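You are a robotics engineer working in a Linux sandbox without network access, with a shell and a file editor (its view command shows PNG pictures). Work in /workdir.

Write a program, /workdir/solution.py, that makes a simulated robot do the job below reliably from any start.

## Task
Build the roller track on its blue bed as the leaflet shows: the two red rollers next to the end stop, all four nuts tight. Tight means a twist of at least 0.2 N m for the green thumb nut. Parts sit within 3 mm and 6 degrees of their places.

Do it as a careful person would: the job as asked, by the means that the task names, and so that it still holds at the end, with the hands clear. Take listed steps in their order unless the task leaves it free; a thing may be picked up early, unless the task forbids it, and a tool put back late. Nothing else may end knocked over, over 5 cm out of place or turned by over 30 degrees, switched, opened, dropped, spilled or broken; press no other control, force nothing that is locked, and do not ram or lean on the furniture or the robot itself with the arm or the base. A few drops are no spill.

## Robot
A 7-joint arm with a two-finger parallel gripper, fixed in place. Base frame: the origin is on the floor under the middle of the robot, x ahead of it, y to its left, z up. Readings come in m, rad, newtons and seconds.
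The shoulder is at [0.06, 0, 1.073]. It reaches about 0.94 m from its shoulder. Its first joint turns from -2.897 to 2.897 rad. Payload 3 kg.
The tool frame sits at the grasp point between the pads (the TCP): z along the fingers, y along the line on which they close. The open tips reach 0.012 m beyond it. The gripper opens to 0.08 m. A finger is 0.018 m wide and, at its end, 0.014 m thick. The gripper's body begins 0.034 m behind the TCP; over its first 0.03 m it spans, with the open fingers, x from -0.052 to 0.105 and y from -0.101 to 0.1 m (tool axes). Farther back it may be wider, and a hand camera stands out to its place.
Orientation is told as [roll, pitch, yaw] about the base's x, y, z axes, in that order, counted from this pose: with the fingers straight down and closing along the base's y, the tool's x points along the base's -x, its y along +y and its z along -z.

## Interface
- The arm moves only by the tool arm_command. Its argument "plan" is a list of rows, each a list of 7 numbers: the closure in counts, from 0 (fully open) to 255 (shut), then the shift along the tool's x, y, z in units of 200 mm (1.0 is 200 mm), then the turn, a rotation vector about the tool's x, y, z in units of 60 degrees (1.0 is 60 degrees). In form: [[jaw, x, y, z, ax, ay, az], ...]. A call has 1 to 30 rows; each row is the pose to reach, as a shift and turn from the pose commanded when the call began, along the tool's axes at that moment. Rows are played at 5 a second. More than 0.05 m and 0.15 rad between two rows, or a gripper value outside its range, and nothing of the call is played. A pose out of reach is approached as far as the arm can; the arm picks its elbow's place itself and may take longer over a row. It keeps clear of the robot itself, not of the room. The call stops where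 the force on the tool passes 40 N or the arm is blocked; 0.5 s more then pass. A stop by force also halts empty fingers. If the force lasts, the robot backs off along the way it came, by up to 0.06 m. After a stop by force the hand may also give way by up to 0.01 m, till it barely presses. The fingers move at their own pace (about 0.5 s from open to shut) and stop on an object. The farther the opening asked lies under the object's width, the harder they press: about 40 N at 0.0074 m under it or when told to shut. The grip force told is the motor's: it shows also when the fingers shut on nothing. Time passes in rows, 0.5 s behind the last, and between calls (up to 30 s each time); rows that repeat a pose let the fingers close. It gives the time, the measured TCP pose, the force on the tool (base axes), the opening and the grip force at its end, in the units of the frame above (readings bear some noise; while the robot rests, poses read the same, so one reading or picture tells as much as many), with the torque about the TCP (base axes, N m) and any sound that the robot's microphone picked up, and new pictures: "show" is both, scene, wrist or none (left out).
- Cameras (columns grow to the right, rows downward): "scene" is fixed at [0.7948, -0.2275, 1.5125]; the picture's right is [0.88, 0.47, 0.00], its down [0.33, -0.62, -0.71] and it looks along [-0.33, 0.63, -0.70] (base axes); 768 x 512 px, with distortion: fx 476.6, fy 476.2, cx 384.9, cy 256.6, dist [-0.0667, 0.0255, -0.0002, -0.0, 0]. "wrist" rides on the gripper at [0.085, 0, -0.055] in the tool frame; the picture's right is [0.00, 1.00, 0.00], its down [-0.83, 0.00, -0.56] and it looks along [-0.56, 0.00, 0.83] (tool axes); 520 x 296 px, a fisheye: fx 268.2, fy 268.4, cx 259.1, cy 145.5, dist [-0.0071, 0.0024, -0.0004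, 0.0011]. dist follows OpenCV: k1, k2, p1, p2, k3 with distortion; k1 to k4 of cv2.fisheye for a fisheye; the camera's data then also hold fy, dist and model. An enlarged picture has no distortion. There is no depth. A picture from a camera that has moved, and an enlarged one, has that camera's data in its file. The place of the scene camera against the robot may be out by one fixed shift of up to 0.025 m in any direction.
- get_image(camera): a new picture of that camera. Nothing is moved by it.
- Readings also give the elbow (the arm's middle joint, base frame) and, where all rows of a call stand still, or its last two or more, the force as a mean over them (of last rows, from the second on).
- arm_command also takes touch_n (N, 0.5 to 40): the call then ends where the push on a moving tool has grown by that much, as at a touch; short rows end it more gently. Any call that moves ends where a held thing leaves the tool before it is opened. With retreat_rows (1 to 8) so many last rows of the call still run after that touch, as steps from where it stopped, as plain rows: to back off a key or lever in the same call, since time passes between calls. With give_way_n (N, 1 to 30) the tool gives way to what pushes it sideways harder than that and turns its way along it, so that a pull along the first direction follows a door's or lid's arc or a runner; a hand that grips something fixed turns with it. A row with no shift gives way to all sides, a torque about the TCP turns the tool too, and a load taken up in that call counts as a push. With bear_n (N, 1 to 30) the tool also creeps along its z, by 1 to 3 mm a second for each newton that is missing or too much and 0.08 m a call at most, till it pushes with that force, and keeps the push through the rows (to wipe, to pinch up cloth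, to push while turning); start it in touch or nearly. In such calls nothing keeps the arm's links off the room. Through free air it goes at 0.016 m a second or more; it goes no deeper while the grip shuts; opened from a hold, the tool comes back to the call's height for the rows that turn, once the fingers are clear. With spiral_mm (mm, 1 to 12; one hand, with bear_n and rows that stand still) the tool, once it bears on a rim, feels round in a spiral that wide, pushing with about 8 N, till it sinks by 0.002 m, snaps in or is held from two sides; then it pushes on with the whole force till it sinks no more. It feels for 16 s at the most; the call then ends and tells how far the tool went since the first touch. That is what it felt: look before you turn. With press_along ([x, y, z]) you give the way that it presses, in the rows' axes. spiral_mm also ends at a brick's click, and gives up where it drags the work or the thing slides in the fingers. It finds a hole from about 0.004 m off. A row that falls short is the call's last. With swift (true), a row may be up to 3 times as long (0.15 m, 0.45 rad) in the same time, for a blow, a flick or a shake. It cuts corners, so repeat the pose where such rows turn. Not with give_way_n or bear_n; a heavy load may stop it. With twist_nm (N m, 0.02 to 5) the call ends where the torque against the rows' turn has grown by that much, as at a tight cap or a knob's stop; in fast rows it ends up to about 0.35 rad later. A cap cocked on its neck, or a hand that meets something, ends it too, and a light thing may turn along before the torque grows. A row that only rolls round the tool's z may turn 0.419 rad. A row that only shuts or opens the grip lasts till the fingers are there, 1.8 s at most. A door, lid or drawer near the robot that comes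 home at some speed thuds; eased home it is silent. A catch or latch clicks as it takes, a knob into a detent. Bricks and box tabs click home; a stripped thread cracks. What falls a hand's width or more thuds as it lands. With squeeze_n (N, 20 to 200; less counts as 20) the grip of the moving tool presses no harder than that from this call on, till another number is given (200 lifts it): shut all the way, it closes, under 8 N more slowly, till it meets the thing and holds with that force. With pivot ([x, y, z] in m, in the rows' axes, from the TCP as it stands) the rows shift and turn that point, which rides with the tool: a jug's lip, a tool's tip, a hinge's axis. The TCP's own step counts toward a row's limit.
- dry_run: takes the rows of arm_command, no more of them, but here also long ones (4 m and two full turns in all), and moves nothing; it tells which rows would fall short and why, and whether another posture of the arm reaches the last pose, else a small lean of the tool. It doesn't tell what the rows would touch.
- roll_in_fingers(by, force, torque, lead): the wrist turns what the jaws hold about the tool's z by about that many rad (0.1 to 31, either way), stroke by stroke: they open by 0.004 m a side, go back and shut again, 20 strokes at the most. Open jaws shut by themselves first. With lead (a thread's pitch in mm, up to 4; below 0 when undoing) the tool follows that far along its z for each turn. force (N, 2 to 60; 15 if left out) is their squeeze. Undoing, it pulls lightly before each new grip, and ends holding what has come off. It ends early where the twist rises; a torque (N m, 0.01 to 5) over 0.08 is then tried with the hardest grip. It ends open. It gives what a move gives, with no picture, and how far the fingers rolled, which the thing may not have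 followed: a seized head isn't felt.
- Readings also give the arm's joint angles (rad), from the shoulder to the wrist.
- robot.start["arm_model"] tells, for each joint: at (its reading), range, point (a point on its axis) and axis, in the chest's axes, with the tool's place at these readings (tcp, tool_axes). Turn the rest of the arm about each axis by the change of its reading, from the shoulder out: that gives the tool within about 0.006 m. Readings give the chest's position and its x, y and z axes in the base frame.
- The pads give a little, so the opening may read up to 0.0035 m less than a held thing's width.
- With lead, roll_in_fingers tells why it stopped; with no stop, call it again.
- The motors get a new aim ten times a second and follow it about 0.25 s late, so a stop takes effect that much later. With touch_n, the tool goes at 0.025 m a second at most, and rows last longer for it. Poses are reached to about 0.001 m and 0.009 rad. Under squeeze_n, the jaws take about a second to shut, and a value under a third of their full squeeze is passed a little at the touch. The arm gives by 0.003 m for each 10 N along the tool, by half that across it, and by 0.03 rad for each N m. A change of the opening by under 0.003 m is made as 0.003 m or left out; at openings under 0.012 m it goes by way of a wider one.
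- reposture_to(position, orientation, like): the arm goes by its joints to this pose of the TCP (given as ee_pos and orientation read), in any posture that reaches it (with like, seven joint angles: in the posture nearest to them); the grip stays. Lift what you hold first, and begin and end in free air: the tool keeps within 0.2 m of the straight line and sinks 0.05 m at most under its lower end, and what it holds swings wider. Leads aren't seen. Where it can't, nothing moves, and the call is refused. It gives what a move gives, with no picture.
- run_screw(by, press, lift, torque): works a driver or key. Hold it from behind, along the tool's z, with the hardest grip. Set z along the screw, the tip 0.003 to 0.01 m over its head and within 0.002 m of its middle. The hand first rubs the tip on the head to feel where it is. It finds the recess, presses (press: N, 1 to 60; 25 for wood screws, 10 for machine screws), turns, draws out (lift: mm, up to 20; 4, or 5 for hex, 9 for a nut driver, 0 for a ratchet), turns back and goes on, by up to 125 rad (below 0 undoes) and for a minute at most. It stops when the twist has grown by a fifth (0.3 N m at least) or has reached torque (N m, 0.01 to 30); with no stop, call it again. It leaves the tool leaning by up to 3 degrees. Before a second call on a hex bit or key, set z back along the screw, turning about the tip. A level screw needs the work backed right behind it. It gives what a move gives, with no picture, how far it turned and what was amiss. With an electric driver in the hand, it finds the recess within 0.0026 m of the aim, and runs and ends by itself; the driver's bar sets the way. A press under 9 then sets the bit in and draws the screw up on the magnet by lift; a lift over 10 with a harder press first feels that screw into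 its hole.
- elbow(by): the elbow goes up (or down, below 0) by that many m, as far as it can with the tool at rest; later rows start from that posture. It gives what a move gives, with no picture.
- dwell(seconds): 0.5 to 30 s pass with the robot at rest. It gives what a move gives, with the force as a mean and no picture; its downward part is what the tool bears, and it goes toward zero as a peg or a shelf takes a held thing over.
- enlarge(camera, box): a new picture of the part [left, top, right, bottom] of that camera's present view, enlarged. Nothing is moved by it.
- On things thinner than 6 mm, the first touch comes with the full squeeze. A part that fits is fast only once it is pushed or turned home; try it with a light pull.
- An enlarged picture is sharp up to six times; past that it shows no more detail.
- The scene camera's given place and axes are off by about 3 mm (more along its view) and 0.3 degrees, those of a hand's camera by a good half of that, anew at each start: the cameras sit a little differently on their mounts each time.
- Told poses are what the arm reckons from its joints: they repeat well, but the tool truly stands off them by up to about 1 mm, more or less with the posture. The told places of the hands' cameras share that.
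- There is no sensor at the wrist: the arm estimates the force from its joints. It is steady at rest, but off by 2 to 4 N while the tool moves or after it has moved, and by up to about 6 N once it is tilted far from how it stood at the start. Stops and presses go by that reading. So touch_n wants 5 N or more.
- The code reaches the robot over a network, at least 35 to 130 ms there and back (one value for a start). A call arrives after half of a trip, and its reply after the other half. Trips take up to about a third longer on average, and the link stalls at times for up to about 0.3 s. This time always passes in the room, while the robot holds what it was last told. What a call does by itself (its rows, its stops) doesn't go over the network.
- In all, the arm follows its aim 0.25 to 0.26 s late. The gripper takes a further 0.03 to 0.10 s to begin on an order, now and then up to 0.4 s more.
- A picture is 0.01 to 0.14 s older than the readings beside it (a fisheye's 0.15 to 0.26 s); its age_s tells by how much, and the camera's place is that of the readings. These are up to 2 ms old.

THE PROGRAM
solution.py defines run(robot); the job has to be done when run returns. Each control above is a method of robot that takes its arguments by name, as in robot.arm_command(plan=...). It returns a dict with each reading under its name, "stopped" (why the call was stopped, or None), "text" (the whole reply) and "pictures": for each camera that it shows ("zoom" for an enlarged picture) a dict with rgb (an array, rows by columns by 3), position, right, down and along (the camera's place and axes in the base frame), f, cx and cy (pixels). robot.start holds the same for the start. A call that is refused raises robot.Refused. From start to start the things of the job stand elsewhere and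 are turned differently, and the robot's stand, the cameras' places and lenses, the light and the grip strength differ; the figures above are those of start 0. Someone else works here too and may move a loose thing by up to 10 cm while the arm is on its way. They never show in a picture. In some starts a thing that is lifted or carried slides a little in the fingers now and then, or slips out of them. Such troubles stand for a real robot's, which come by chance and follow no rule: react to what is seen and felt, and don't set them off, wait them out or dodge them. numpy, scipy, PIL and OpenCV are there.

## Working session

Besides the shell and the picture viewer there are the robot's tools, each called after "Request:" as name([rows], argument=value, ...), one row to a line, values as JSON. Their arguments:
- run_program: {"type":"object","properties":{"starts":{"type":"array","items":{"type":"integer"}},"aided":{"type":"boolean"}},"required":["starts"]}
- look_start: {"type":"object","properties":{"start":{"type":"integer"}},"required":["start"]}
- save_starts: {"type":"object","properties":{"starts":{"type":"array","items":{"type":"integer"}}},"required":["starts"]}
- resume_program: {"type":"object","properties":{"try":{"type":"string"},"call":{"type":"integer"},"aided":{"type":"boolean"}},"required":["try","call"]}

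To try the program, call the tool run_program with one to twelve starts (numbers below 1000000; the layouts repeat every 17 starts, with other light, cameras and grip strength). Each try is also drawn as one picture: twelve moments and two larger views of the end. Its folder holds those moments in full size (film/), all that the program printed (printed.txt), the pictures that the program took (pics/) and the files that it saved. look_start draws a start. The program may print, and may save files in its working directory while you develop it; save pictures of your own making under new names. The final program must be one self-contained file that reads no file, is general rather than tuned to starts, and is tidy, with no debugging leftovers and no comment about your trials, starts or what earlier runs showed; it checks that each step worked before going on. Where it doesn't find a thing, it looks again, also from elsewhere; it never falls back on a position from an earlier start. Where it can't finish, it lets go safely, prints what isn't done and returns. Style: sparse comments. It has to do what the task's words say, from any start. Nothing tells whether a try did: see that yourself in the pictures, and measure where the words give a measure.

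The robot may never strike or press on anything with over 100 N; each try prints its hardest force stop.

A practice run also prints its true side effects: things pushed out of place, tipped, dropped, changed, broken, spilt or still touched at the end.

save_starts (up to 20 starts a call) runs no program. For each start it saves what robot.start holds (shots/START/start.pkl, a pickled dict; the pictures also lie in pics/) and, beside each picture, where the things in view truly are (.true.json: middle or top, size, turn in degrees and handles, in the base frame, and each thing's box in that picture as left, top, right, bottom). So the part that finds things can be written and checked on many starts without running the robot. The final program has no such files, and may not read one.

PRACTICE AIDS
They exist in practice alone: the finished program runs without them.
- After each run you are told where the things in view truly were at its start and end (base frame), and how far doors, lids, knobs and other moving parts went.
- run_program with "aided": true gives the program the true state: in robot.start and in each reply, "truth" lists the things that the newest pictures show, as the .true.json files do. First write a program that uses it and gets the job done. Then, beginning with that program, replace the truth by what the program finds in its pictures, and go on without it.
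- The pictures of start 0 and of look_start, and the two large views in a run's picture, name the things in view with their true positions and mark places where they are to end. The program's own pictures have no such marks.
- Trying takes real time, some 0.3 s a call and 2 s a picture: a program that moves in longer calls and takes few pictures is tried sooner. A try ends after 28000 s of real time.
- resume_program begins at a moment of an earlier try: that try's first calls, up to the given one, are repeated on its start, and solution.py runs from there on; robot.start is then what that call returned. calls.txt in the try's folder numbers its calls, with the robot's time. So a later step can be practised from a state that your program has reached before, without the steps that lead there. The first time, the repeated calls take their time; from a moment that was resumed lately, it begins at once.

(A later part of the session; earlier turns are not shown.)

```bash
cd /workdir; cat src/85_job.py
```

```text
# ---------------------------------------------------------------- the job

NUT_FELT, NUT_TIGHT, NUT_LIMIT = 0.28, 0.26, 0.45
NUT_RUN = 9.5 * MM
MOST_SETBACKS, MOST_SHUFFLES = 25, 8


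def guides(seat):
    """The places on the bed (mm) that take this seat's part, and how far above the seat it meets them."""
    x, y, z = seat.pos / MM
    bottom = z - seat.kind.half[2] / MM
    if seat.kind in ROLLERS:
        return [(x, side * 68, WALL_TOP) for side in (-1, 1)], 14 * MM
    if seat.kind is STOP:
        return [(*pin, WALL_TOP) for pin in PINS], (WALL_TOP - bottom) * MM
    return [(end, y, STUD_TOP) for end in ((-142, 142) if seat.kind in BARS else (x,))], (STUD_TOP - bottom) * MM


def sits_at(part, target, above=2.5 * MM):
    """Whether both ends of the part are at the target, or by no more than this above it."""
    ends = np.array([(side * target.kind.extent[0], 0, 0) for side in (-1, 1)])
    misses = target.local(part.world(ends)) - ends
    rolled = part.kind in BARS and abs(part.axes[2, 1]) > 0.1
    return not rolled and max(map(flat, misses)) < 3 * MM and -2.2 * MM < misses[:, 2].min() and misses[:, 2].max() < above


class Builder(Worker):
    def __init__(self, robot):
        super().__init__(robot)
        self.calibrated, self.sighted, self.tried = False, False, None

    def find_work(self):
        """Finds the bed, first where the scene camera suggests, then calibrates the hand camera."""
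        bench = self.bench
        scene = View(self.arm.ask("get_image", camera="scene")["pictures"]["scene"])
        overview = Chart([scene], SHOULDER * [1, 1, 0] + bench.height * Z, 0.9, 4 * MM)
        bearings = [azimuth(bed.pos) for bed, _ in overview.candidates(BED, 0.0, np.eye(3), 1)]
        for bearing in bearings + [azimuth(self.arm.pos) + change for change in (0.0, 0.9, -0.9)]:
            chart = self.chart(self.survey_views(bearing), bearing)
            if bench.find_bed(chart):
                break
        else:
            raise Trouble("the bed was not found")
        if abs(wrap(azimuth(bench.bed.pos) - bearing)) > 0.2:
            bearing = azimuth(bench.bed.pos)
            chart = self.chart(self.survey_views(bearing), bearing)
        bench.take_stock(chart, (NUT, SPACER))
        rings = sorted(filter(bench.lies_plainly, bench.loose),
                       key=lambda ring: abs(flat(ring.pos - SHOULDER) - 0.55) + 0.3 * (ring.kind is NUT))
        if not any(self.calibrate(ring) for ring in rings):
            raise Trouble("the hand camera could not be calibrated")
        for view in chart.views:
            view.remount(self.eye.mount)
        self.calibrated, bench.loose = True, []
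        self.take_stock(self.chart(chart.views, bearing))

    def take_stock(self, chart):
        if not self.bench.find_bed(chart):
            raise Trouble("the bed was not found")
        self.sighted = False
        self.bench.take_stock(chart)

    def survey(self):
        bearing = azimuth(self.bench.bed.pos)
        self.take_stock(self.chart(self.survey_views(bearing), bearing))

    def locate_bed(self, views, hiding):
        bench = self.bench
        level = Part(BED, np.array([*bench.bed.pos[:2], bench.height]), bench.bed.level)
        bed, support = fit(level, views, freedoms((3, 3, 1), (0.1, 0.1, 0.8)), bench.solid_things(bench.bed) + [hiding])
        if support < 0.5:
            raise Trouble("the bed is not where it was seen")
        bench.bed, self.sighted = bed, True

    def take(self, part, target, fallen_too=False):
        """Lifts the part if it can be held so as to reach the target; returns whether it was."""
        hold = part.upright and self.bench.hold_for(part, target, self.yaw)
        self.examine(part, hold[1] if hold else facing_axes(part))
        if (part.upright or fallen_too) and (hold := self.bench.hold_for(part, target, self.yaw)):
            self.grip(part, *hold)
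        return self.held is not None

    def put_at(self, place):
        _, spin = best_placing(self.held, place, self.bench.room(place.pos), self.yaw)
        if spin is not None:
            self.set_down(*tool_pose(self.held, place, spin))
        return spin is not None

    def relocate(self, part, places):
        """Carries the part to the first of the places for which it can be held; returns whether it did."""
        places = iter(places)
        for place in places:
            if self.bench.hold_for(part, place, self.yaw):
                if self.take(part, place, fallen_too=True) and not any(map(self.put_at, itertools.chain([place], places))):
                    raise Trouble(f"there is no room to set the {part.kind.name} down")
                return part not in self.bench.loose
        return False

    def move_aside(self, part):
        return self.relocate(part, filter(self.bench.stays_free, self.bench.places_aside(part)))

    def tip_over(self, part):
        """Lays a bar that lies on edge flat on the bed; returns whether it did."""
        arm, bench = self.arm, self.bench
        there = bench.room(bench.bed.pos, part)

        def tipping(held):
            return tipping_pose(held, bench.bed, there, rollers=bool(bench.built))

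        hold = best_hold(part, bench.room(part.pos, part), self.yaw,
                         lambda pos, axes: 0.0 if tipping(as_held(part, pos, axes)) else math.inf)
        if not hold:
            return False
        self.grip(part, *hold)
        self.inspect_grip()
        if not (pose := tipping(self.held)):
            raise Trouble(f"there is no room to turn the {part.kind.name} over")
        pos, axes, opening = pose
        self.go(pos, axes)
        arm.feel(pos - 1.5 * MM * Z, axes)
        if arm.pos[2] > pos[2] + 4 * MM:
            raise Trouble(f"the {part.kind.name} did not reach the bed")
        tilted = self.held.placed(arm.pos, arm.axes)
        self.let_go(opening - jaw_width(self.held))
        arm.feel(arm.aim[0] - 0.025 * arm.axes[:, 2], force=10.0)
        bench.loose.append(lying(part.kind, tilted.level, tilted.pos, underside(tilted)))
        return True

    def turn_up(self, part):
        """Gives a fallen part a quarter turn toward upright; returns whether it did."""
        if part.kind in BARS:
            return self.tip_over(part)
        places = itertools.islice(self.bench.places_aside(part), 3)
        return self.relocate(part, (pose for place in places for pose in righted(place)))

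    def make_room(self, part, target):
        """Moves a thing that is in the way, or else the part itself; returns whether it did."""
        bench = self.bench
        others = sorted((other for other in bench.loose if other is not part and part.upright),
                        key=lambda other: min(flat(other.pos - part.pos), flat(other.pos - target.pos)))
        if any(bench.hold_for(part, target, self.yaw, other) and self.move_aside(other) for other in others[:4]):
            return True
        if not best_hold(part, bench.room(part.pos, part), self.yaw):
            return self.drag(part)

        def serves(place):
            goals = [target] if part.upright else righted(place)
            return (part.kind in BARS and not part.upright) or any(bench.hold_for(place, goal, self.yaw, part) for goal in goals)

        return self.relocate(part, filter(serves, bench.places_aside(part)))

    def prepare(self):
        """While the bed is bare, deals with parts that could not be taken later on."""
        bench = self.bench
        for part in [part for part in bench.loose if part.kind in BARS and not bench.stand_of(part)]:
            self.examine(part, facing_axes(part))
            if not part.upright:
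                self.tip_over(part)
        for part in list(bench.loose):
            if part.kind not in ROLLERS and not bench.stays_free(part):
                self.move_aside(part)

    def fetch(self, seat):
        """Lifts a part for the seat, after righting it or moving what is in the way."""
        [target] = self.bench.on_bed([seat])
        for _ in range(MOST_SHUFFLES):
            parts = self.bench.supply(seat.kind)
            for part in parts:
                if self.take(part, target):
                    return
                if not part.upright and self.turn_up(part):
                    break
            else:
                if not any(self.make_room(part, target) for part in parts):
                    break
        raise Trouble(f"no {seat.kind.name} can be taken" if parts else f"no {seat.kind.name} was found")

    def insert(self, seat):
        arm, bench, (places, entry) = self.arm, self.bench, guides(seat)
        self.tried = seat
        for retry in range(3):
            [target] = bench.on_bed([seat])
            _, spin = best_placing(self.held, target, bench.room(target.pos), self.yaw)
            if spin is None:
                raise Trouble(f"there is no room to fit the {seat.kind.name}")
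            if retry:
                spots = [(bench.bed.at(*place), 0.026) for place in places]
                views = self.observe(spots, tool_pose(self.held, target, spin)[1], wide=True)
                self.locate_bed(views, self.held.placed(arm.pos, arm.axes))
            if self.lower(*bench.on_bed([seat]), spin, entry, NUT_RUN if seat.kind is NUT else 1.6 * MM):
                break
            self.rise()
        else:
            raise Trouble(f"the {seat.kind.name} did not go into its place")
        if seat.kind is KEEPER:
            # Pushed outward against the studs, it gets past the rollers' end caps.
            arm.feel(arm.aim[0] + 1.5 * MM * np.sign(seat.pos[1]) * bench.bed.axes[:, 1], force=8.0)
            arm.feel(arm.aim[0] - min(2.5 * MM, self.shortfall(target)) * Z)
        self.let_go()

    def tighten(self, seat):
        """Runs the nut down in strokes, until it also resists a slow twist."""
        arm, [target] = self.arm, self.bench.on_bed([seat])
        stroke, pos, axes = best_stroke(target, self.bench.room(target.pos))
        if stroke < 0.5:
            raise Trouble("there is no room to turn the nut")
        self.rise()
        arm.set_opening(NUT_OPENING)
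        self.go(pos, axes)
        if arm.feel(pos, axes):
            raise Trouble("the fingers did not get round the nut")
        turned, resisted = 0.0, False
        while turned < 70:
            arm.trim(pos, axes)
            if not fits_jaws(jaw_width(target), arm.set_opening(0.0, squeeze_n=32.0)):
                arm.set_opening(NUT_OPENING)
                raise Trouble("the nut is not on its stud")
            start, proving = self.yaw, resisted
            if proving:
                resisted = arm.screw(0.5, 0.03, twist_nm=NUT_LIMIT)
            else:
                resisted = arm.screw(stroke, feed=MM / math.tau, twist_nm=NUT_FELT)
            loaded = arm.torque[2]
            arm.set_opening(NUT_OPENING)
            held_back = abs(loaded - arm.torque[2]) > NUT_TIGHT
            if proving and (resisted or held_back):
                return
            resisted = resisted or held_back
            turned += max(start - self.yaw, 0.5)
            arm.screw(self.yaw - start)
            arm.move(pos, axes)
        raise Trouble("the nut does not get tight")

    def sight(self, seat):
        """Looks at the seat from two sides, which also fixes the bed's place."""
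        [target] = self.bench.on_bed([seat])
        views = self.observe(spots_on(target), tool_axes(split_axes(self.arm.axes)[1]), wide=True)
        views += self.observe_across(spots_on(target))
        self.locate_bed(views, target)
        return views

    def is_filled(self, seat, above=2.5 * MM):
        """A part that is there but not in place is noted as loose."""
        bench, kind, views = self.bench, seat.kind, self.sight(seat)
        [target], lengthy = bench.on_bed([seat]), kind not in RINGS

        def seen(lift, shift, tilt):
            free = freedoms((shift, shift, 4), (8 * (kind in BARS), tilt * lengthy, 0.5 * shift * lengthy), target.axes)
            return fit(Part(kind, target.pos + lift * Z, target.axes), views, free, bench.solid_things())

        part, support = seen(0.0, 1, 1.5)
        if support < 0.6:
            part, support = best_of(seen(lift, 2.5, 3) for lift in np.arange(5 * MM, guides(seat)[1] + 6 * MM, 10 * MM))
        if support < 0.6 or not self.has_its_colour(part, views):
            return False
        if part.pos[2] > target.pos[2] and not sits_at(part, target, above):
            bench.note_astray(part)
        return sits_at(part, target, above)

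    def fill(self, seat):
        if not (seat is self.tried and self.is_filled(seat, NUT_RUN if seat.kind is NUT else 2.5 * MM)):
            if not self.sighted:
                self.sight(seat)
            self.fetch(seat)
            self.insert(seat)
        if seat.kind is NUT:
            self.tighten(seat)
        if not self.is_filled(seat):
            raise Trouble(f"the {seat.kind.name} does not sit in its place")
        self.bench.note_built(seat)

    def unload(self):
        """Sets down what is still in the hand, if possible where it was kept."""
        arm, bench = self.arm, self.bench
        if self.held and arm.opening < 2 * MM:
            bench.dropped, self.held = self.held.placed(arm.pos, arm.axes), None
        if not self.held:
            return
        home = [self.source] if bench.lies_plainly(self.source) else []
        for place in itertools.chain(home, bench.places_aside(self.source), [self.source]):
            try:
                if self.put_at(place):
                    return
            except Trouble:
                if not self.held or arm.opening < 2 * MM:
                    raise
        raise Trouble(f"the {self.held.kind.name} cannot be set down")

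    def build(self):
        bench, setbacks, unsure = self.bench, 0, False
        while len(bench.built) < len(SEATS) and setbacks <= MOST_SETBACKS:
            try:
                self.unload()
                if not self.calibrated:
                    self.find_work()
                elif unsure:
                    self.survey()
                unsure = False
                if not self.tried:
                    self.prepare()
                self.fill(bench.open_seats()[0])
            except Trouble as trouble:
                print(f"Setback: {trouble}.")
                setbacks, unsure = setbacks + 1, True

    def withdraw(self):
        """Leaves the hand empty and clear of the work."""
        with contextlib.suppress(Trouble):
            self.unload()
        with contextlib.suppress(Trouble):
            if self.held:
                self.arm.feel(np.array([*self.arm.pos[:2], self.bench.height]))
                self.let_go()
            bearing = azimuth(self.arm.pos)
            self.go(self.high_place(bearing, 0.4), tool_axes(bearing))


def run(robot):
    builder = Builder(robot)
    builder.build()
    builder.withdraw()
    missing = collections.Counter(seat.kind.name for seat in SEATS if seat not in builder.bench.built)
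    if missing:
        print("Not done:", ", ".join(f"{count} x {name}" for name, count in missing.items()))
    else:
        print("The track is built.")
```

```bash
cd /workdir; cat src/40_shapes.py; cat dev/cover.py
```

```text
# ---------------------------------------------------------------- shapes (given in mm)

def line(start, end, most=120):
    start, end = np.array(start) * MM, np.array(end) * MM
    count = int(np.clip(round(np.linalg.norm(end - start) / MM), 2, most))
    points = start + (np.arange(count)[:, None] + 0.5) / count * (end - start)
    return np.c_[points, np.tile(unit(end - start), (count, 1))]


def ring(centre, radius, axis=2):
    angles = np.linspace(0, 2 * math.pi, max(28, round(7 * radius)), endpoint=False)[:, None]
    first, second = np.eye(3)[[(axis + 1) % 3, (axis + 2) % 3]]
    points = (np.array(centre) + radius * (np.cos(angles) * first + np.sin(angles) * second)) * MM
    return np.c_[points, np.cos(angles) * second - np.sin(angles) * first]


class Solid:
    """A box or, with an axis, the cylinder that fits in it."""

    def __init__(self, low, high, axis=None):
        self.low, self.high = np.sort([low, high], axis=0) * MM
        self.centre, self.half = (self.low + self.high) / 2, (self.high - self.low) / 2
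        self.axis = axis
        if axis is not None:
            self.across, self.radius = 1 - np.eye(3)[axis], self.half[axis - 1]

    def hides(self, eye, points, grow):
        rays = points - eye
        with np.errstate(all="ignore"):
            first, second = (self.low - grow - eye) / rays, (self.high + grow - eye) / rays
            near, far = np.minimum(first, second).max(axis=1), np.maximum(first, second).min(axis=1)
            if self.axis is not None:
                offset, rays = (eye - self.centre) * self.across, rays * self.across
                square, middle = (rays ** 2).sum(axis=1), -rays @ offset
                root = np.sqrt(middle ** 2 - square * (offset @ offset - (self.radius + grow) ** 2))
                near, far = np.maximum(near, (middle - root) / square), np.minimum(far, (middle + root) / square)
            return (near < far) & (near < 1) & (far > 0)

    def creases(self):
        low, high = self.low / MM, self.high / MM
        if self.axis is not None:
            ends = [np.where(self.across, self.centre / MM, end) for end in (low, high)]
            return [ring(end, self.radius / MM, self.axis) for end in ends]
        corners = list(itertools.product(*zip(low, high)))
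        return [line(a, b) for a, b in itertools.combinations(corners, 2) if np.count_nonzero(np.subtract(a, b)) == 1]

    def flanks(self, eye):
        """The two lines along which a cylinder turns away from the eye."""
        along, toward = 1 - self.across, (eye - self.centre) * self.across
        near = min(self.radius / np.linalg.norm(toward), 1.0)
        sideways = np.cross(along, unit(toward)) * math.sqrt(1 - near ** 2)
        middles = [self.centre + self.radius * (near * unit(toward) + sign * sideways) for sign in (1, -1)]
        return [line((middle - along * self.half) / MM, (middle + along * self.half) / MM, 50) for middle in middles]

    def skin(self, spacing):
        steps = [np.linspace(-half, half, 1 + math.ceil(2 * half / spacing)) for half in self.half]
        faces = [np.stack(np.meshgrid(*[s[[0, -1]] if k == axis else s for k, s in enumerate(steps)]), -1).reshape(-1, 3)
                 for axis in range(3)]
        points = np.vstack(faces)
        if self.axis is not None:
            radii = np.linalg.norm(points * self.across, axis=1, keepdims=True)
            points = np.where(self.across, points * self.radius / np.maximum(radii, self.radius), points)
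        return self.centre + points


def block(length, width, height):
    return Solid((-length / 2, -width / 2, -height / 2), (length / 2, width / 2, height / 2))


def post(x, y, radius, foot, top):
    return Solid((x - radius, y - radius, foot), (x + radius, y + radius, top), axis=2)


def shaft(radius, start, end):
    return Solid((start, -radius, -radius), (end, radius, radius), axis=0)


def bores(radius, height, places=(0,)):
    return [ring((x, 0, z), radius) for x in places for z in (-height / 2, height / 2)]


class Kind:
    """A sort of thing: its colour, its solids, and the edges by which it is known.

    The finger tips reach to depth under its middle; the jaws open by slack beyond its width.
    A close picture of it bears out at least the share sure of its outline.
    """

    def __init__(self, name, colour, solids, marks=(), creased=None, depth=0.0, slack=0.0, sure=0.85):
        self.name, self.colour, self.solids, self.sure = name, colour, solids, sure
        creases = [edge for solid in (solids if creased is None else creased) for edge in solid.creases()]
        self.edges = np.vstack([np.empty((0, 6)), *marks, *creases])
        self.skin = np.vstack([solid.skin(2 * MM) for solid in solids])
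        self.cloud = self.skin[np.unique(np.floor(self.skin / (3 * MM) + 0.5), axis=0, return_index=True)[1]]
        self.half = np.maximum(-solids[0].low, solids[0].high)
        self.extent = np.abs(self.skin).max(axis=0)
        self.depth, self.slack = depth * MM, slack * MM


def roller_kind(name, colour):
    body = shaft(14, -55, 55)
    shoulders, ends = ([shaft(radius, side * start, side * end) for side in (-1, 1) for radius, start, end in steps]
                       for steps in ([(12.5, 55, 56.5)], [(9.5, 56.5, 59.7), (3, 59.7, 76)]))
    marks = [ring((side * 56.5, 0, 0), 12.5, axis=0) for side in (-1, 1)]
    return Kind(name, colour, [body, *shoulders, *ends], marks, creased=[body, *ends], depth=9, slack=7, sure=0.72)


RACK_AXIS, STICK_HEIGHT = 24 * MM, 10 * MM
SLOTS = (-115, -69, -23, 23, 69, 115)
STUDS = ((-142, -68), (-142, 68), (142, -68), (142, 68))
PINS = ((173.2, -30), (173.2, 30))
WALL_TOP, ROLLER_TOP, STUD_TOP = 38, 48, 87


def bed_kind():
    walls = [Solid((-155, side * 61, 8), (155, side * 75, WALL_TOP)) for side in (-1, 1)]
    plates = [Solid((-155, -75, 0), (-122.5, 75, 8)), Solid((122.5, -75, 0), (187.8, 75, 8))]
    posts = [post(x, y, 3, WALL_TOP, STUD_TOP - 1) for x, y in STUDS] + [post(x, y, 4, 8, WALL_TOP - 1) for x, y in PINS]
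    marks = [ring((x, y, STUD_TOP - chamfer), 2 + chamfer) for x, y in STUDS for chamfer in (0, 1)]
    marks += [ring((x, y, WALL_TOP - chamfer), 3 + chamfer) for x, y in PINS for chamfer in (0, 1)]
    breaks = [-155, *(slot + side * 5.5 for slot in SLOTS for side in (-1, 1)), 155]
    for y in (-75, -61, 61, 75):
        marks += [line((start, y, WALL_TOP), (end, y, WALL_TOP)) for start, end in zip(breaks[::2], breaks[1::2])]
        marks += [line((x, y, 8), (x, y, WALL_TOP)) for x in (-155, 155)]
    for side in (-1, 1):
        marks += [line((x, side * 61, WALL_TOP), (x, side * 75, WALL_TOP)) for x in breaks]
        marks += [line((155, side * 75, 8), (187.8, side * 75, 8))]
    marks += [line((x, -y, 8), (x, y, 8)) for x, y in ((-155, 61), (187.8, 75))]
    return Kind("bed", "blue", walls + plates + posts, marks, creased=[])


BED = bed_kind()
STEEL = roller_kind("steel roller", "grey")
RED = roller_kind("red roller", "red")
KEEPER = Kind("keeper bar", "grey", [block(310, 14, 6)], bores(3.75, 6, (-142, 142)), depth=6.5, slack=6)
RAIL = Kind("guide rail", "yellow", [block(310, 14, 12)], bores(3.75, 12, (-142, 142)), depth=9, slack=6)
SPACER = Kind("spacer", "grey", [post(0, 0, 7, -9, 9)], bores(3.5, 18), depth=7.5, slack=12)
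NUT = Kind("thumb nut", "green", [post(0, 0, 13, -3, 7), post(0, 0, 7.5, -7, -3)], bores(3.3, 14) + [ring((0, 0, 7), 7.5)],
           depth=5.5, slack=12, sure=0.68)
STOP = Kind("end stop", "black", [block(100, 22, 60)], bores(4.75, 60, (-30, 30)), depth=10, slack=14)
LEAFLET = Kind("leaflet", "paper", [Solid((-215, 0, -0.5), (215, 307, 0))], [line((-215, 2, 0), (215, 2, 0))])
CRADLE = Kind("rack", None, [Solid((-73, -28, -24), (73, 28, -18)), Solid((-73, -28, -24), (-61, 28, 4)),
                             Solid((61, -28, -24), (73, 28, 4))], creased=[])
STICKS = Kind("sticks", None, [Solid((side * 75, -26, -10), (side * 95, 26, 0)) for side in (-1, 1)], creased=[])
ROLLERS, BARS, RINGS = (STEEL, RED), (KEEPER, RAIL), (SPACER, NUT)


@dataclass(eq=False)
class Part:
    kind: Kind
    pos: np.ndarray
    axes: np.ndarray

    def world(self, points):
        return self.pos + np.asarray(points) @ self.axes.T

    def at(self, *millimetres):
        return self.world(np.array(millimetres) * MM)

    def local(self, points):
        return (points - self.pos) @ self.axes

    def moved(self, twist):
        return Part(self.kind, self.pos + twist[:3], turn(twist[3:]) @ self.axes)

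    def placed(self, pos, axes):
        """This part, given in some frame, once that frame has the pose."""
        return Part(self.kind, pos + axes @ self.pos, axes @ self.axes)

    def seen_from(self, pos, axes):
        return Part(self.kind, (self.pos - pos) @ axes, axes.T @ self.axes)

    def frame(self):
        """Its axes and half sizes, renamed so that the last points up and the first is the longer of the others."""
        order = [[2, 1, 0], [0, 2, 1], [0, 1, 2]][np.abs(self.axes[2]).argmax()]
        along, _, up = self.axes.T[order]
        up = up * np.sign(up[2])
        return np.c_[along, np.cross(up, along), up], self.kind.half[order]

    @property
    def yaw(self):
        return angle_of(self.frame()[0][:, 0])

    @property
    def level(self):
        return turn(self.yaw * Z)

    @property
    def upright(self):
        """A nut takes the thread only with its boss down; other parts are alike either way up."""
        return np.abs(self.axes[2]).argmax() == 2 and (self.kind is not NUT or self.axes[2, 2] > 0)

    @property
    def round(self):
        return self.kind in RINGS and np.abs(self.axes[2]).argmax() == 2

    def hides(self, eye, points, grow):
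        eye, points = self.local(eye), self.local(points)
        return np.any([solid.hides(eye, points, grow) for solid in self.kind.solids], axis=0)

    def outline(self, view, others=(), most=400):
        """The edge points that the view shows, with their directions, in the part's own frame."""
        eye = self.local(view.eye)
        flanks = [edge for solid in self.kind.solids if solid.axis is not None for edge in solid.flanks(eye)]
        edges = np.vstack([self.kind.edges, *flanks])
        points = self.world(edges[:, :3])
        lowest = self.world(self.kind.skin[::7])[:, 2].min()
        edges = edges[view.frames(points, 6) & (points[:, 2] > lowest + 1.5 * MM)]
        edges = edges[~self.hides(view.eye, self.world(edges[:, :3]), -0.25 * MM)]
        edges = edges[::1 + len(edges) // (2 * most)]
        edges = edges[~hidden(view, self.world(edges[:, :3]), others, 0.7 * MM)]
        return edges[::1 + len(edges) // most]


def hidden(view, points, others, grow):
    """Which of the points lie behind the view's blinds or the other things."""
    rays = points - view.eye
    found = np.zeros(len(points), bool)
    for other in (*view.blinds, *others):
        apart = np.linalg.norm(np.cross(unit(rays), other.pos - view.eye), axis=1)
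        if (apart < np.linalg.norm(other.kind.extent) + grow).any():
            found |= other.hides(view.eye, points, grow)
    return found


@functools.lru_cache(maxsize=None)
def hand_kind(gap):
    """The fingers and the palm, as far as they come into the hand camera's pictures."""
    solids = [Solid((-9.5, side * gap, top), (9.5, side * (gap + thick), tip))
              for side in (-1, 1) for top, tip, thick in ((-6, 12.5, 15), (-15, -6, 21), (-34, -15, 27))]
    return Kind("hand", None, solids + [Solid((-20, -100, -44), (20, 100, -34))], creased=[])


def hand_at(pos, axes, opening):
    return Part(hand_kind(round(opening / MM) / 2), pos, axes)


def seat(kind, x, y, z, yaw=0.0):
    return Part(kind, np.array([x, y, z]) * MM, turn(yaw * Z))


# The leaflet's steps, as places on the bed. Its x runs toward the end stop.
SEATS = ([seat(STEEL, x, 0, 34, math.pi / 2) for x in SLOTS[:4]]
         + [seat(RED, x, 0, 34, math.pi / 2) for x in SLOTS[4:]]
         + [seat(KEEPER, 0, y, 41) for y in (-68, 68)]
         + [seat(SPACER, x, y, 53) for x, y in STUDS]
         + [seat(RAIL, 0, y, 68) for y in (-68, 68)]
         + [seat(NUT, x, y, 81) for x, y in STUDS]
         + [seat(STOP, PINS[0][0], 0, 38, math.pi / 2)])
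# usage: python3 dev/cover.py kind posture seed count [x y yaw]   planning coverage for a fallen part (perfect robot and sight)
src = open('/workdir/dev/mock.py').read(); exec(src[:src.index('def play(')])
import random
kind = dict(spacer=SPACER, nut=NUT, stop=STOP, steel=STEEL, red=RED, keeper=KEEPER, rail=RAIL)[sys.argv[1]]; rng = random.Random(int(sys.argv[3]))
boss_is_up = lambda nut, *a: not nut.upright; Worker.has_its_colour = lambda *a: True
fit = lambda part, views, free, others=(): (part, 1.0)
def identify(part, views, room, *a, **k): return room.rested(lying(part.kind, part.level @ posture_of(part), part.pos, room.height)), 1.0
CACHE = {}
for n in range(int(sys.argv[4])):
    k = int(os.environ.get("K", rng.choice([0, 1, 2, 4, 6, 7, 8, 9, 11, 12, 14, 15]))); b, V = layout(k)
    if k not in CACHE: CACHE[k] = Chart(V, SHOULDER * [1, 1, 0] + 0.5 * heading(azimuth(b.bed.pos)) + b.height * Z, 0.62)
    b.chart = CACHE[k]; robot = Mock(); B = Builder(robot); B.bench = b; B.calibrated = B.tried = True; out = []
    for p in b.loose: b.note_stand(p)
    group = [s for s in b.open_seats() if s.kind is kind]
    for s in SEATS[:first_step(kind)] + group[:-1]:
        b.built.append(s); b.loose.remove(b.supply(s.kind)[0])
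    seat = group[-1]; [target] = b.on_bed([seat]); p = b.supply(kind)[0]; b.loose.remove(p); source = p.pos
    for _ in range(1000):
        posture = postures(kind)[int(rng.choice(sys.argv[2]))]
        t = rng.random(); goal = b.bed.at(rng.choice((-142, 142, 142)), rng.choice((-68, 68)), 0) if kind in RINGS else target.pos
        pos = source * (1 - t) + goal * t + [rng.gauss(0, .04), rng.gauss(0, .04), 0]; yaw = rng.uniform(0, 6.3)
        if kind in ROLLERS + BARS: yaw = p.yaw + rng.gauss(0, .3)
        if len(sys.argv) > 5: pos = b.bed.at(float(sys.argv[5]), float(sys.argv[6]), 0); yaw = b.bed.yaw + float(sys.argv[7]) if len(sys.argv) > 7 else yaw
        room = b.room(pos); q = room.rested(lying(kind, turn(yaw * Z) @ posture, pos, b.height)); L = b.bed.local(q.pos) * 1e3
        if kind in ROLLERS + BARS or len(sys.argv) > 5: break
        if abs(q.axes[2]).max() > .999 and underside(q) < b.height + .01 and not (abs(L[0]) < 155 and abs(L[1]) < 75) and b.in_sight(pos) and flat(pos - SHOULDER) < .88: break
    b.loose.append(q); start = f'L{k} {kind.name[:3]} up{np.abs(q.axes[2]).argmax()}{"-" if q.axes[2, 2] < -.9 else ""} bed{fm(L, 0)} r{flat(q.pos - SHOULDER):.2f} yaw{wrap(q.yaw - b.bed.yaw):.2f}'
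    grip = B.grip
    def g(part, pos, axes):
        robot.width = jaw_width(part, axes[:, 1]) - MM; out.append(f'g{math.degrees(lean_of(axes)):.0f}/{part.seen_from(pos, axes).pos[2] * 1e3:.0f}'); grip(part, pos, axes)
    B.grip = g
    for name in ('turn_up', 'drag', 'make_room'):
        def wrap_(name=name, old=getattr(B, name)):
            def new(*a): r = old(*a); out.append(name[:4] + '-+'[bool(r)]); return r
            setattr(B, name, new)
        wrap_()
    t0 = time.time()
    try: B.fetch(seat); res = 'ok  '
    except Trouble as e: res = 'FAIL'; out.append(str(e))
    print(res, start, *out[:12], f'{time.time() - t0:.0f}s', flush=True)
```

```bash
cd /workdir; cat dev/lg.py; cat dev/log.py; python3 dev/lg.py 027 432 335 520 | head -100
```

```text
import sys, re, glob
run, s, a, b = sys.argv[1], sys.argv[2], int(sys.argv[3]), int(sys.argv[4])
group = []
def flush():
    if group:
        best = max(group, key=lambda l: float(re.search(r' q(\S+)', l).group(1)))
        print(re.sub(r' +', ' ', best.strip())[:120], f'/{len(group)}' if len(group) > 1 else ''); group.clear()
for l in open(glob.glob(f'/workdir/runs/{run}_start{s}/log.txt')[0]):
    m = re.search(r'\[(\d+)\]', l)
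    if not m or not a <= int(m.group(1)) <= b or 'locate_bed' in l: continue
    if re.match(r'\[\d+\]\s+(examine|is_filled) ', l):
        if group and group[0].split()[0] != l.split()[0]: flush()
        group.append(l); continue
    flush()
    if 'take_stock' in l:
        k = sys.argv[5] if len(sys.argv) > 5 else 'zz'
        print(l.split()[0], 'stock', *re.findall(k + r'\(.*?\)', l)); continue
    print(re.sub(r' real\d+', '', l.strip())[:150])
flush()

# ---- dev logging
import pickle, time, traceback, sys
LOG = open('log.txt', 'w'); CALLS = open('moves.txt', 'w'); T0 = time.time(); NCALL = [0]; TRUTH = [[]]; DUMP = open('fits.pkl', 'wb'); SEEN = {}
def fm(v, d=1): return '(' + ' '.join(f'{x:.{d}f}' for x in np.ravel(v)) + ')'
def say(*a):
    print(f'[{NCALL[0]}]', *a, file=LOG, flush=True); print('##', *a, file=CALLS, flush=True)
_ask = Arm.ask
def _logged(self, name, **arguments):
    r = _ask(self, name, **arguments); NCALL[0] += 1
    if r.get('truth'): TRUTH[0] = r['truth']
    if 'ee_pos' not in r: return r
    opts = ' '.join(f'{k}={v:.3g}' if isinstance(v, float) else f'{k}' for k, v in arguments.items() if k != 'plan')
    extra = [l for l in r['text'].split('\n') if not l.startswith(('time', 'ee_pos', 'orientation', 'ft_', 'opening', 'grip_force', 'joint', 'elbow', 'chest', 'mean force', 'stopped in', 'stops so far'))]
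    why = (r['stopped'] or '').replace('the force on the tool changed by as much as was asked', 'TOUCH').split('; the commanded')[0].replace('stopped in ', '')
    line_ = f"{NCALL[0]} t{r['time']:.0f} {name[:4]}{len(arguments.get('plan', []))} {opts} p{fm(np.array(r['ee_pos']) * 1e3)} o{fm(np.degrees(r['orientation']))} F{fm(r['ft_force'])} T{fm(r['ft_torque'], 2)} op{r['opening'] * 1e3:.1f}/{r['grip_force']:.0f} j{r['joint angles'][0]:.1f},{r['joint angles'][2]:.1f} {why} " + ' '.join(extra)
    print(line_, file=CALLS, flush=True)
    if extra or (why and 'TOUCH' not in why and 'torque grew' not in why): print('   !', f'[{NCALL[0]}]', why[:150], ' '.join(extra)[:200], file=LOG, flush=True)
    return r
Arm.ask = _logged
def overlay(view, parts, others):
    im = np.ascontiguousarray(np.clip(view.rgb[..., ::-1] * (110 / max(view.rgb.mean(), 40)), 0, 255).astype(np.uint8))
    for p in parts:
        e = p.outline(view, [o for o in others if o is not p], 250)
        if not len(e): continue
        px, n, c = match_edges(view, p, e, .6e-3); q = view.project(p.world(e[:, :3]))
        ok = (np.linalg.norm(px - q, axis=1) < 2 * np.maximum(.2e-3 / view.pixel_size(p.world(e[:, :3])), .7)) & (c > .1)
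        for (x, y), o in zip(q, ok): cv2.circle(im, (int(x * 16), int(y * 16)), 12, (0, 255, 0) if o else (0, 0, 255), -1, cv2.LINE_AA, 4)
    return im
_fit = fit
def pack(p): return (p.kind.name, p.pos, p.axes, p.kind.solids[0].low[1] if p.kind.name == 'hand' else 0)
def vid(v):
    key = getattr(v, 'key', None)
    if key is None:
        key = v.key = len(SEEN); SEEN[key] = 1
        pickle.dump(('rgb', key, cv2.imencode('.png', v.rgb)[1]), DUMP)
    d = {k: x for k, x in v.__dict__.items() if k not in ('rgb', 'blinds')}; d['blinds'] = [pack(b) for b in v.blinds]
    return d
def true_of(p, truth=None):
    word = {'bed': 'track bed', 'red roller': 'red brake'}.get(p.kind.name, p.kind.name)
    T = [np.array(t['centre']) for t in truth or TRUTH[0] if word in t['name'] and 'centre' in t]
    if p.kind is BED: T = [t - p.axes @ [0.0162, 0, 0.0435] for t in T]
    T = [t for t in T if np.linalg.norm(t - p.pos) < 0.03]
    return min(T, key=lambda t: np.linalg.norm(t - p.pos)) if T else None
def err(p):
    t = true_of(p)
    return '' if t is None else 'E' + fm((p.pos - t) @ p.axes * 1e3)
def fit(part, views, free, others=()):
    p, q = _fit(part, views, free, others)
    f = sys._getframe(1)
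    while f.f_code.co_name.startswith(('<', 'identify', 'best_of', 'seen', 'wide_fit')): f = f.f_back
    who = {'closer_look': 'examine', 'still_there': 'find_still'}.get(f.f_code.co_name, f.f_code.co_name)
    pickle.dump(('fit', NCALL[0], who, pack(part), [vid(v) for v in views], free, [pack(o) for o in others], pack(p), q, true_of(p, START[0] if who.startswith('find_') else None)), DUMP); DUMP.flush()
    if not who.startswith(('find_', 'calibrate')):
        d = (p.pos - part.pos) @ part.axes * 1e3; r = np.degrees(rotvec(part.axes.T @ p.axes))
        say(f'  {who} {part.kind.name[:6]}{'' if p.upright else '!'} z{(p.pos[2] - .74) * 1e3:.0f} q{q:.2f} d{fm(d)} r{fm(r)} {err(p) or fm(p.pos * 1e3)}')
        for i, v in enumerate(views): cv2.imwrite(f'fit_{NCALL[0]:04d}_{who[:7]}_{part.kind.name[:3]}{i}.jpg', overlay(v, [p], others), [1, 80])
    return p, q
def traced(cls, name, describe=None):
    old = getattr(cls, name)
    def new(self, *a, **k):
        if describe is None: say(name, *[f'{x.kind.name} {fm(x.pos * 1e3, 0)}' for x in a if isinstance(x, Part)], f'real{time.time() - T0:.0f}')
        r = old(self, *a, **k)
        if describe: say(name, describe(self, r, *a))
        return r
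    setattr(cls, name, new)
for name in ("fill", "move_aside", "tip_over", "tighten"): traced(Builder, name)
traced(Arm, 'centre_elbow'); traced(Worker, 'drag')
for name in ('turn_up', 'make_room'): traced(Builder, name)
_init = Trouble.__init__
Trouble.__init__ = lambda s, m: say('TROUBLE', m) or _init(s, m)
traced(Eye, 'calibrate', lambda s, r, *a: f'mount{fm(r[0] * 1e3)} point{fm(r[1] * 1e3)} miss{fm(r[2] * 1e3, 2)}')
traced(Bench, 'take_stock', lambda s, r, *a: f'bed{fm(s.bed.pos * 1e3)} yaw{math.degrees(angle_of(s.bed.axes[:, 0])):.1f} leaf{s.leaflet and fm(s.bed.local(s.leaflet.pos) * 1e3, 0)} ' + ' '.join(p.kind.name[:2] + fm(p.pos * 1e3, 0) for p in s.loose) + f' real{time.time() - T0:.0f}')
traced(Worker, 'grip', lambda s, r, p, pos, axes: f'lean{math.degrees(lean_of(axes)):.0f} yaw{wrist_yaw(pos, axes):.1f} held{fm(s.held.pos * 1e3)} op{s.arm.opening * 1e3:.1f} grip{s.arm.reply["grip_force"]:.0f}')
traced(Worker, 'lower', lambda s, r, t, *a: f'{r} off{fm((s.held.placed(s.arm.pos, s.arm.axes).pos - t.pos) @ t.axes * 1e3)} F{fm(s.arm.force)}')
_run = run
START = [None]
def run(robot):
    START[0] = robot.start.get('truth')
    try: _run(robot)
    except Exception: say('CRASH', traceback.format_exc()[-500:]); print('crash', traceback.format_exc()[-80:])
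    say('END', f'real{time.time() - T0:.0f}')
[338] grip lean1 yaw1.2 held(0.3 0.0 5.5) op13.5 grip28
! [339]  heard: thud
[342] DROP keeper bar d197 from(-25 -199 12) at(-1 -68 111) -> keeper(-9 -103 2)0
[342] TROUBLE the part slipped out of the fingers
[354] centre_elbow
[363] stock
[363] fill keeper bar (0 -68 41)
[371] is_filled keeper z36 q0.86 d(-0.5 -0.0 -5.9) r(-1.4 0.3 0.1) (339.5 500.5 775.8) 
[375] examine keeper z3 q0.94 d(0.1 -2.8 -0.6) r(-0.0 -0.4 1.0) E(-0.1 -0.5 -0.2) /4
[379] examine keeper z3 q0.95 d(-0.0 -2.6 -0.1) r(0.0 -0.2 1.1) E(-0.2 -0.4 0.4) /4
[379] make_room keeper bar (309 481 743) keeper bar (340 500 782)
[379] drag keeper bar (309 481 743)
[379] TROUBLE no keeper bar can be taken
[398] stock
[398] fill keeper bar (0 -68 41)
[406] is_filled keeper z37 q0.80 d(-0.3 -0.6 -5.1) r(-1.2 -0.0 -0.1) (339.4 500.3 776.5) 
[410] examine keeper z2 q0.93 d(0.5 -0.6 -1.1) r(0.0 -0.5 0.1) E(0.3 -1.0 -0.7) /4
[410] make_room keeper bar (309 482 742) keeper bar (340 501 782)
[410] drag keeper bar (309 482 742)
[410] TROUBLE no keeper bar can be taken
[429] stock
[429] fill keeper bar (0 -68 41)
[437] is_filled keeper z38 q0.83 d(0.3 -1.0 -4.0) r(-1.4 0.2 0.1) (339.1 499.7 777.7) 
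[441] examine keeper z3 q0.91 d(0.2 0.2 -0.9) r(-0.0 -0.6 -0.1) E(0.5 -0.8 -0.5) /4
[441] make_room keeper bar (309 482 743) keeper bar (340 501 782)
[441] drag keeper bar (309 482 743)
[441] TROUBLE no keeper bar can be taken
[460] stock
[460] fill keeper bar (0 -68 41)
[468] is_filled keeper z37 q0.87 d(0.2 -0.7 -4.7) r(-1.4 0.2 0.0) (339.2 499.7 777.1) 
[472] examine keeper z2 q0.92 d(-0.4 -0.0 -1.2) r(-0.0 -0.5 0.1) E(0.1 -0.9 -0.7) /4
[472] make_room keeper bar (309 482 742) keeper bar (340 500 782)
[472] drag keeper bar (309 482 742)
[472] TROUBLE no keeper bar can be taken
[491] stock
[491] GIVEUP keeper bar
[491] fill end stop (173 0 38)
[502] examine end st z30 q0.99 d(-0.3 -0.4 -0.3) r(0.0 0.0 0.0) E(0.3 -0.5 0.2) 
! [508] row 20: the held thing left the tool
[508] TROUBLE the part slipped out of the fingers
```

```bash
cd /workdir; python3 dev/lg.py 027 434 345 480 ke | head -60; echo; python3 dev/lg.py 027 439 185 290 st | head -50
```

```text
[346] examine keeper z12 q0.92 d(0.3 -0.6 -1.0) r(-0.0 -0.2 0.0) E(-0.2 -0.2 -0.9) /4
[352] grip lean0 yaw1.4 held(0.3 -0.0 6.0) op13.4 grip24
[356] DROP keeper bar d298 from(-3 -242 12) at(-1 -9 111) -> keeper(-3 -48 50)0
[356] TROUBLE the part slipped out of the fingers
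[375] stock ke(359 322 753) ke(449 426 743)
[375] fill keeper bar (0 68 41)
[383] is_filled keeper z64 q0.43 d(-0.0 -1.6 -1.6) r(-17.4 2.2 -0.5) (541.8 527.6 804.4) /6
[387] examine keeper z3 q0.83 d(-5.0 0.6 -0.1) r(0.0 -0.0 0.0) (452.3 422.7 743.0) /4
[391] examine keeper! z-12 q0.82 d(0.0 -0.1 -0.1) r(0.7 -0.2 0.0) (465.7 430.4 727.9) /7
[395] examine keeper z12 q0.92 d(0.3 -0.4 -1.1) r(0.0 -0.4 -0.1) E(-0.1 -0.5 -1.0) /4
[402] grip lean0 yaw1.4 held(-0.2 0.0 6.1) op13.4 grip24
[405]   inspect_grip keeper z107 q0.95 d(-0.0 0.0 0.5) r(-0.0 0.0 0.0) E(0.7 -0.1 -0.3)
[407] lower True off(-0.4 0.2 6.5) F(-0.4 -1.4 0.5)
[420] is_filled keeper z41 q0.95 d(-0.3 0.4 0.0) r(-0.5 -0.1 0.0) E(0.6 -0.3 -0.0) 
[420] fill keeper bar (0 -68 41)
[424] examine keeper z3 q0.84 d(-9.5 1.6 -0.4) r(-0.0 0.2 0.2) (460.3 415.4 742.7) /4
[428] examine keeper! z-4 q0.79 d(-0.5 0.4 -0.2) r(0.2 -0.0 0.2) (465.9 418.4 736.4) /7
[428] turn_up keeper bar (457 423 757)
[428] tip_over keeper bar (457 423 757)
[428] make_room keeper bar (457 423 757) keeper bar (451 429 781)
[428] drag keeper bar (457 423 757)
[428] TROUBLE no keeper bar can be taken
[447] stock ke(473 405 742)
[447] fill keeper bar (0 -68 41)
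[459] examine keeper z3 q0.89 d(3.1 -0.5 -0.1) r(0.0 0.2 0.1) (471.4 407.0 743.0) /4
[459] make_room keeper bar (471 407 743) keeper bar (452 429 781)
[459] drag keeper bar (471 407 743)
[459] TROUBLE no keeper bar can be taken
[478] stock ke(471 407 743)
[478] fill keeper bar (0 -68 41)

[190] grip lean0 yaw1.2 held(-0.2 0.0 3.1) op26.9 grip37
[194] DROP steel roller d314 from(-325 73 25) at(-70 40 118) -> steel (-78 116 16)90
[194] TROUBLE the part slipped out of the fingers
[213] stock st(542 559 753)
[213] fill steel roller (23 0 34)
[221] is_filled steel z48 q0.28 d(1.6 2.3 0.7) r(0.0 3.2 1.0) (526.2 410.3 787.6) /3
[224] examine steel z13 q0.82 d(-0.3 0.0 -0.0) r(0.0 0.0 -0.2) E(-1.1 1.2 -1.0) /2
[224] make_room steel roller (542 558 753) steel roller (527 407 772)
[224] drag steel roller (542 558 753)
[224] TROUBLE no steel roller can be taken
[243] stock st(542 558 753)
[243] fill steel roller (23 0 34)
[251] is_filled steel z33 q0.28 d(-1.1 0.6 0.5) r(0.0 0.2 0.1) (525.5 407.0 772.6) /3
[254] examine steel z13 q0.82 d(0.3 0.0 -0.0) r(0.0 0.0 0.1) E(-0.8 1.2 -1.0) /2
[254] make_room steel roller (542 559 753) steel roller (527 407 772)
[254] drag steel roller (542 559 753)
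[254] TROUBLE no steel roller can be taken
[273] stock st(542 559 753)
[273] fill steel roller (23 0 34)
[281] is_filled steel z48 q0.34 d(-4.6 0.4 0.8) r(-0.0 -0.9 0.0) (522.7 404.9 787.8) /3
[284] examine steel z13 q0.82 d(0.2 0.2 0.0) r(0.0 0.0 0.1) E(-0.6 1.3 -1.0) /2
[284] make_room steel roller (542 559 753) steel roller (526 408 772)
[284] drag steel roller (542 559 753)
[284] TROUBLE no steel roller can be taken
```

```bash
cd /workdir; python3 dev/lg.py 027 439 1340 1512 th | head -70; grep -n "thumb\|nut" runs/027_start439/*.txt | grep -v "^runs/027_start439/log\|^runs/027_start439/moves" | head; ls runs/027_start439 | grep -v fit_ 
```

```text
[1340] examine thumb z6 q0.73 d(0.6 1.1 -0.0) r(0.0 0.0 0.0) (826.1 270.9 746.0) 
[1346] grip lean10 yaw3.1 held(-0.4 -0.0 7.5) op25.3 grip37
! [1347]  heard: thud
[1350] DROP thumb nut d227 from(327 125 7) at(174 82 115) ->
[1350] TROUBLE the part slipped out of the fingers
[1369] stock th(675 365 752)
[1369] fill thumb nut (142 68 81)
[1375] is_filled thumb z88 q0.36 d(2.1 -3.5 3.4) r(0.0 0.0 0.0) (656.3 362.5 827.9) /3
[1378] examine thumb z6 q0.00 d(-12.8 -11.3 -0.0) r(0.0 0.0 0.0) (661.6 353.9 746.0) 
[1381] examine thumb ! z66 q0.46 d(0.2 -0.3 2.2) r(1.9 2.7 0.0) (658.2 368.1 805.6) /16
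[1381] TROUBLE the thumb nut is not where it was seen
[1385] centre_elbow
[1402] stock th(28 541 755)
[1402] fill thumb nut (142 68 81)
[1408] is_filled thumb z75 q0.29 d(0.3 -1.2 -4.1) r(0.0 0.0 0.0) (657.4 364.8 815.0) /3
[1410] examine thumb z6 q0.29 d(-3.0 -6.9 -0.0) r(0.0 0.0 0.0) (34.6 543.8 746.0) 
[1413] examine thumb ! z7 q0.63 d(0.3 0.1 0.3) r(1.5 -2.0 0.0) (26.4 551.3 747.4) /16
[1413] TROUBLE the thumb nut is not where it was seen
[1432] stock th(640 452 746)
[1432] fill thumb nut (142 68 81)
[1438] is_filled thumb z88 q0.30 d(2.8 -3.0 -6.1) r(0.0 0.0 0.0) (657.6 361.8 828.5) /3
[1440] examine thumb z6 q0.56 d(-0.1 0.4 0.0) r(0.0 0.0 0.0) (639.6 452.3 746.0) 
[1443] examine thumb ! z7 q0.86 d(-0.6 -0.4 -0.6) r(0.0 0.0 0.0) (639.0 452.2 746.6) /10
[1443] turn_up thumb nut (639 452 747)
[1443] make_room thumb nut (639 452 747) thumb nut (658 366 820)
[1443] drag thumb nut (639 452 747)
[1443] TROUBLE no thumb nut can be taken
[1462] stock th(639 452 747)
[1462] fill thumb nut (142 68 81)
[1468] is_filled thumb z77 q0.32 d(-2.2 -2.4 -7.1) r(0.0 0.0 0.0) (654.5 366.0 817.5) /3
[1470] examine thumb z6 q0.56 d(0.7 0.3 0.0) r(0.0 0.0 0.0) (639.8 452.5 746.0) 
[1473] examine thumb ! z7 q0.84 d(0.0 -0.1 -0.6) r(0.0 0.0 0.0) (639.0 452.3 746.6) /10
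[1473] turn_up thumb nut (639 452 747)
[1473] make_room thumb nut (639 452 747) thumb nut (658 366 820)
[1473] drag thumb nut (639 452 747)
[1473] TROUBLE no thumb nut can be taken
[1492] stock th(639 452 747)
[1492] GIVEUP thumb nut
[1492] fill end stop (173 0 38)
[1503] examine end st z28 q0.95 d(1.5 -0.4 -0.7) r(0.0 0.0 0.0) E(-0.4 -0.8 -1.7) 
[1512] DROP end stop d75 from(434 -144 31) at(435 -144 144) -> end st(438 -149 32)0
[1512] TROUBLE the part slipped out of the fingers
runs/027_start439/printed.txt:2:giveup thumb nut
calls.txt
film
film.png
fits.pkl
log.txt
moves.txt
pics
printed.txt
solution.py
```

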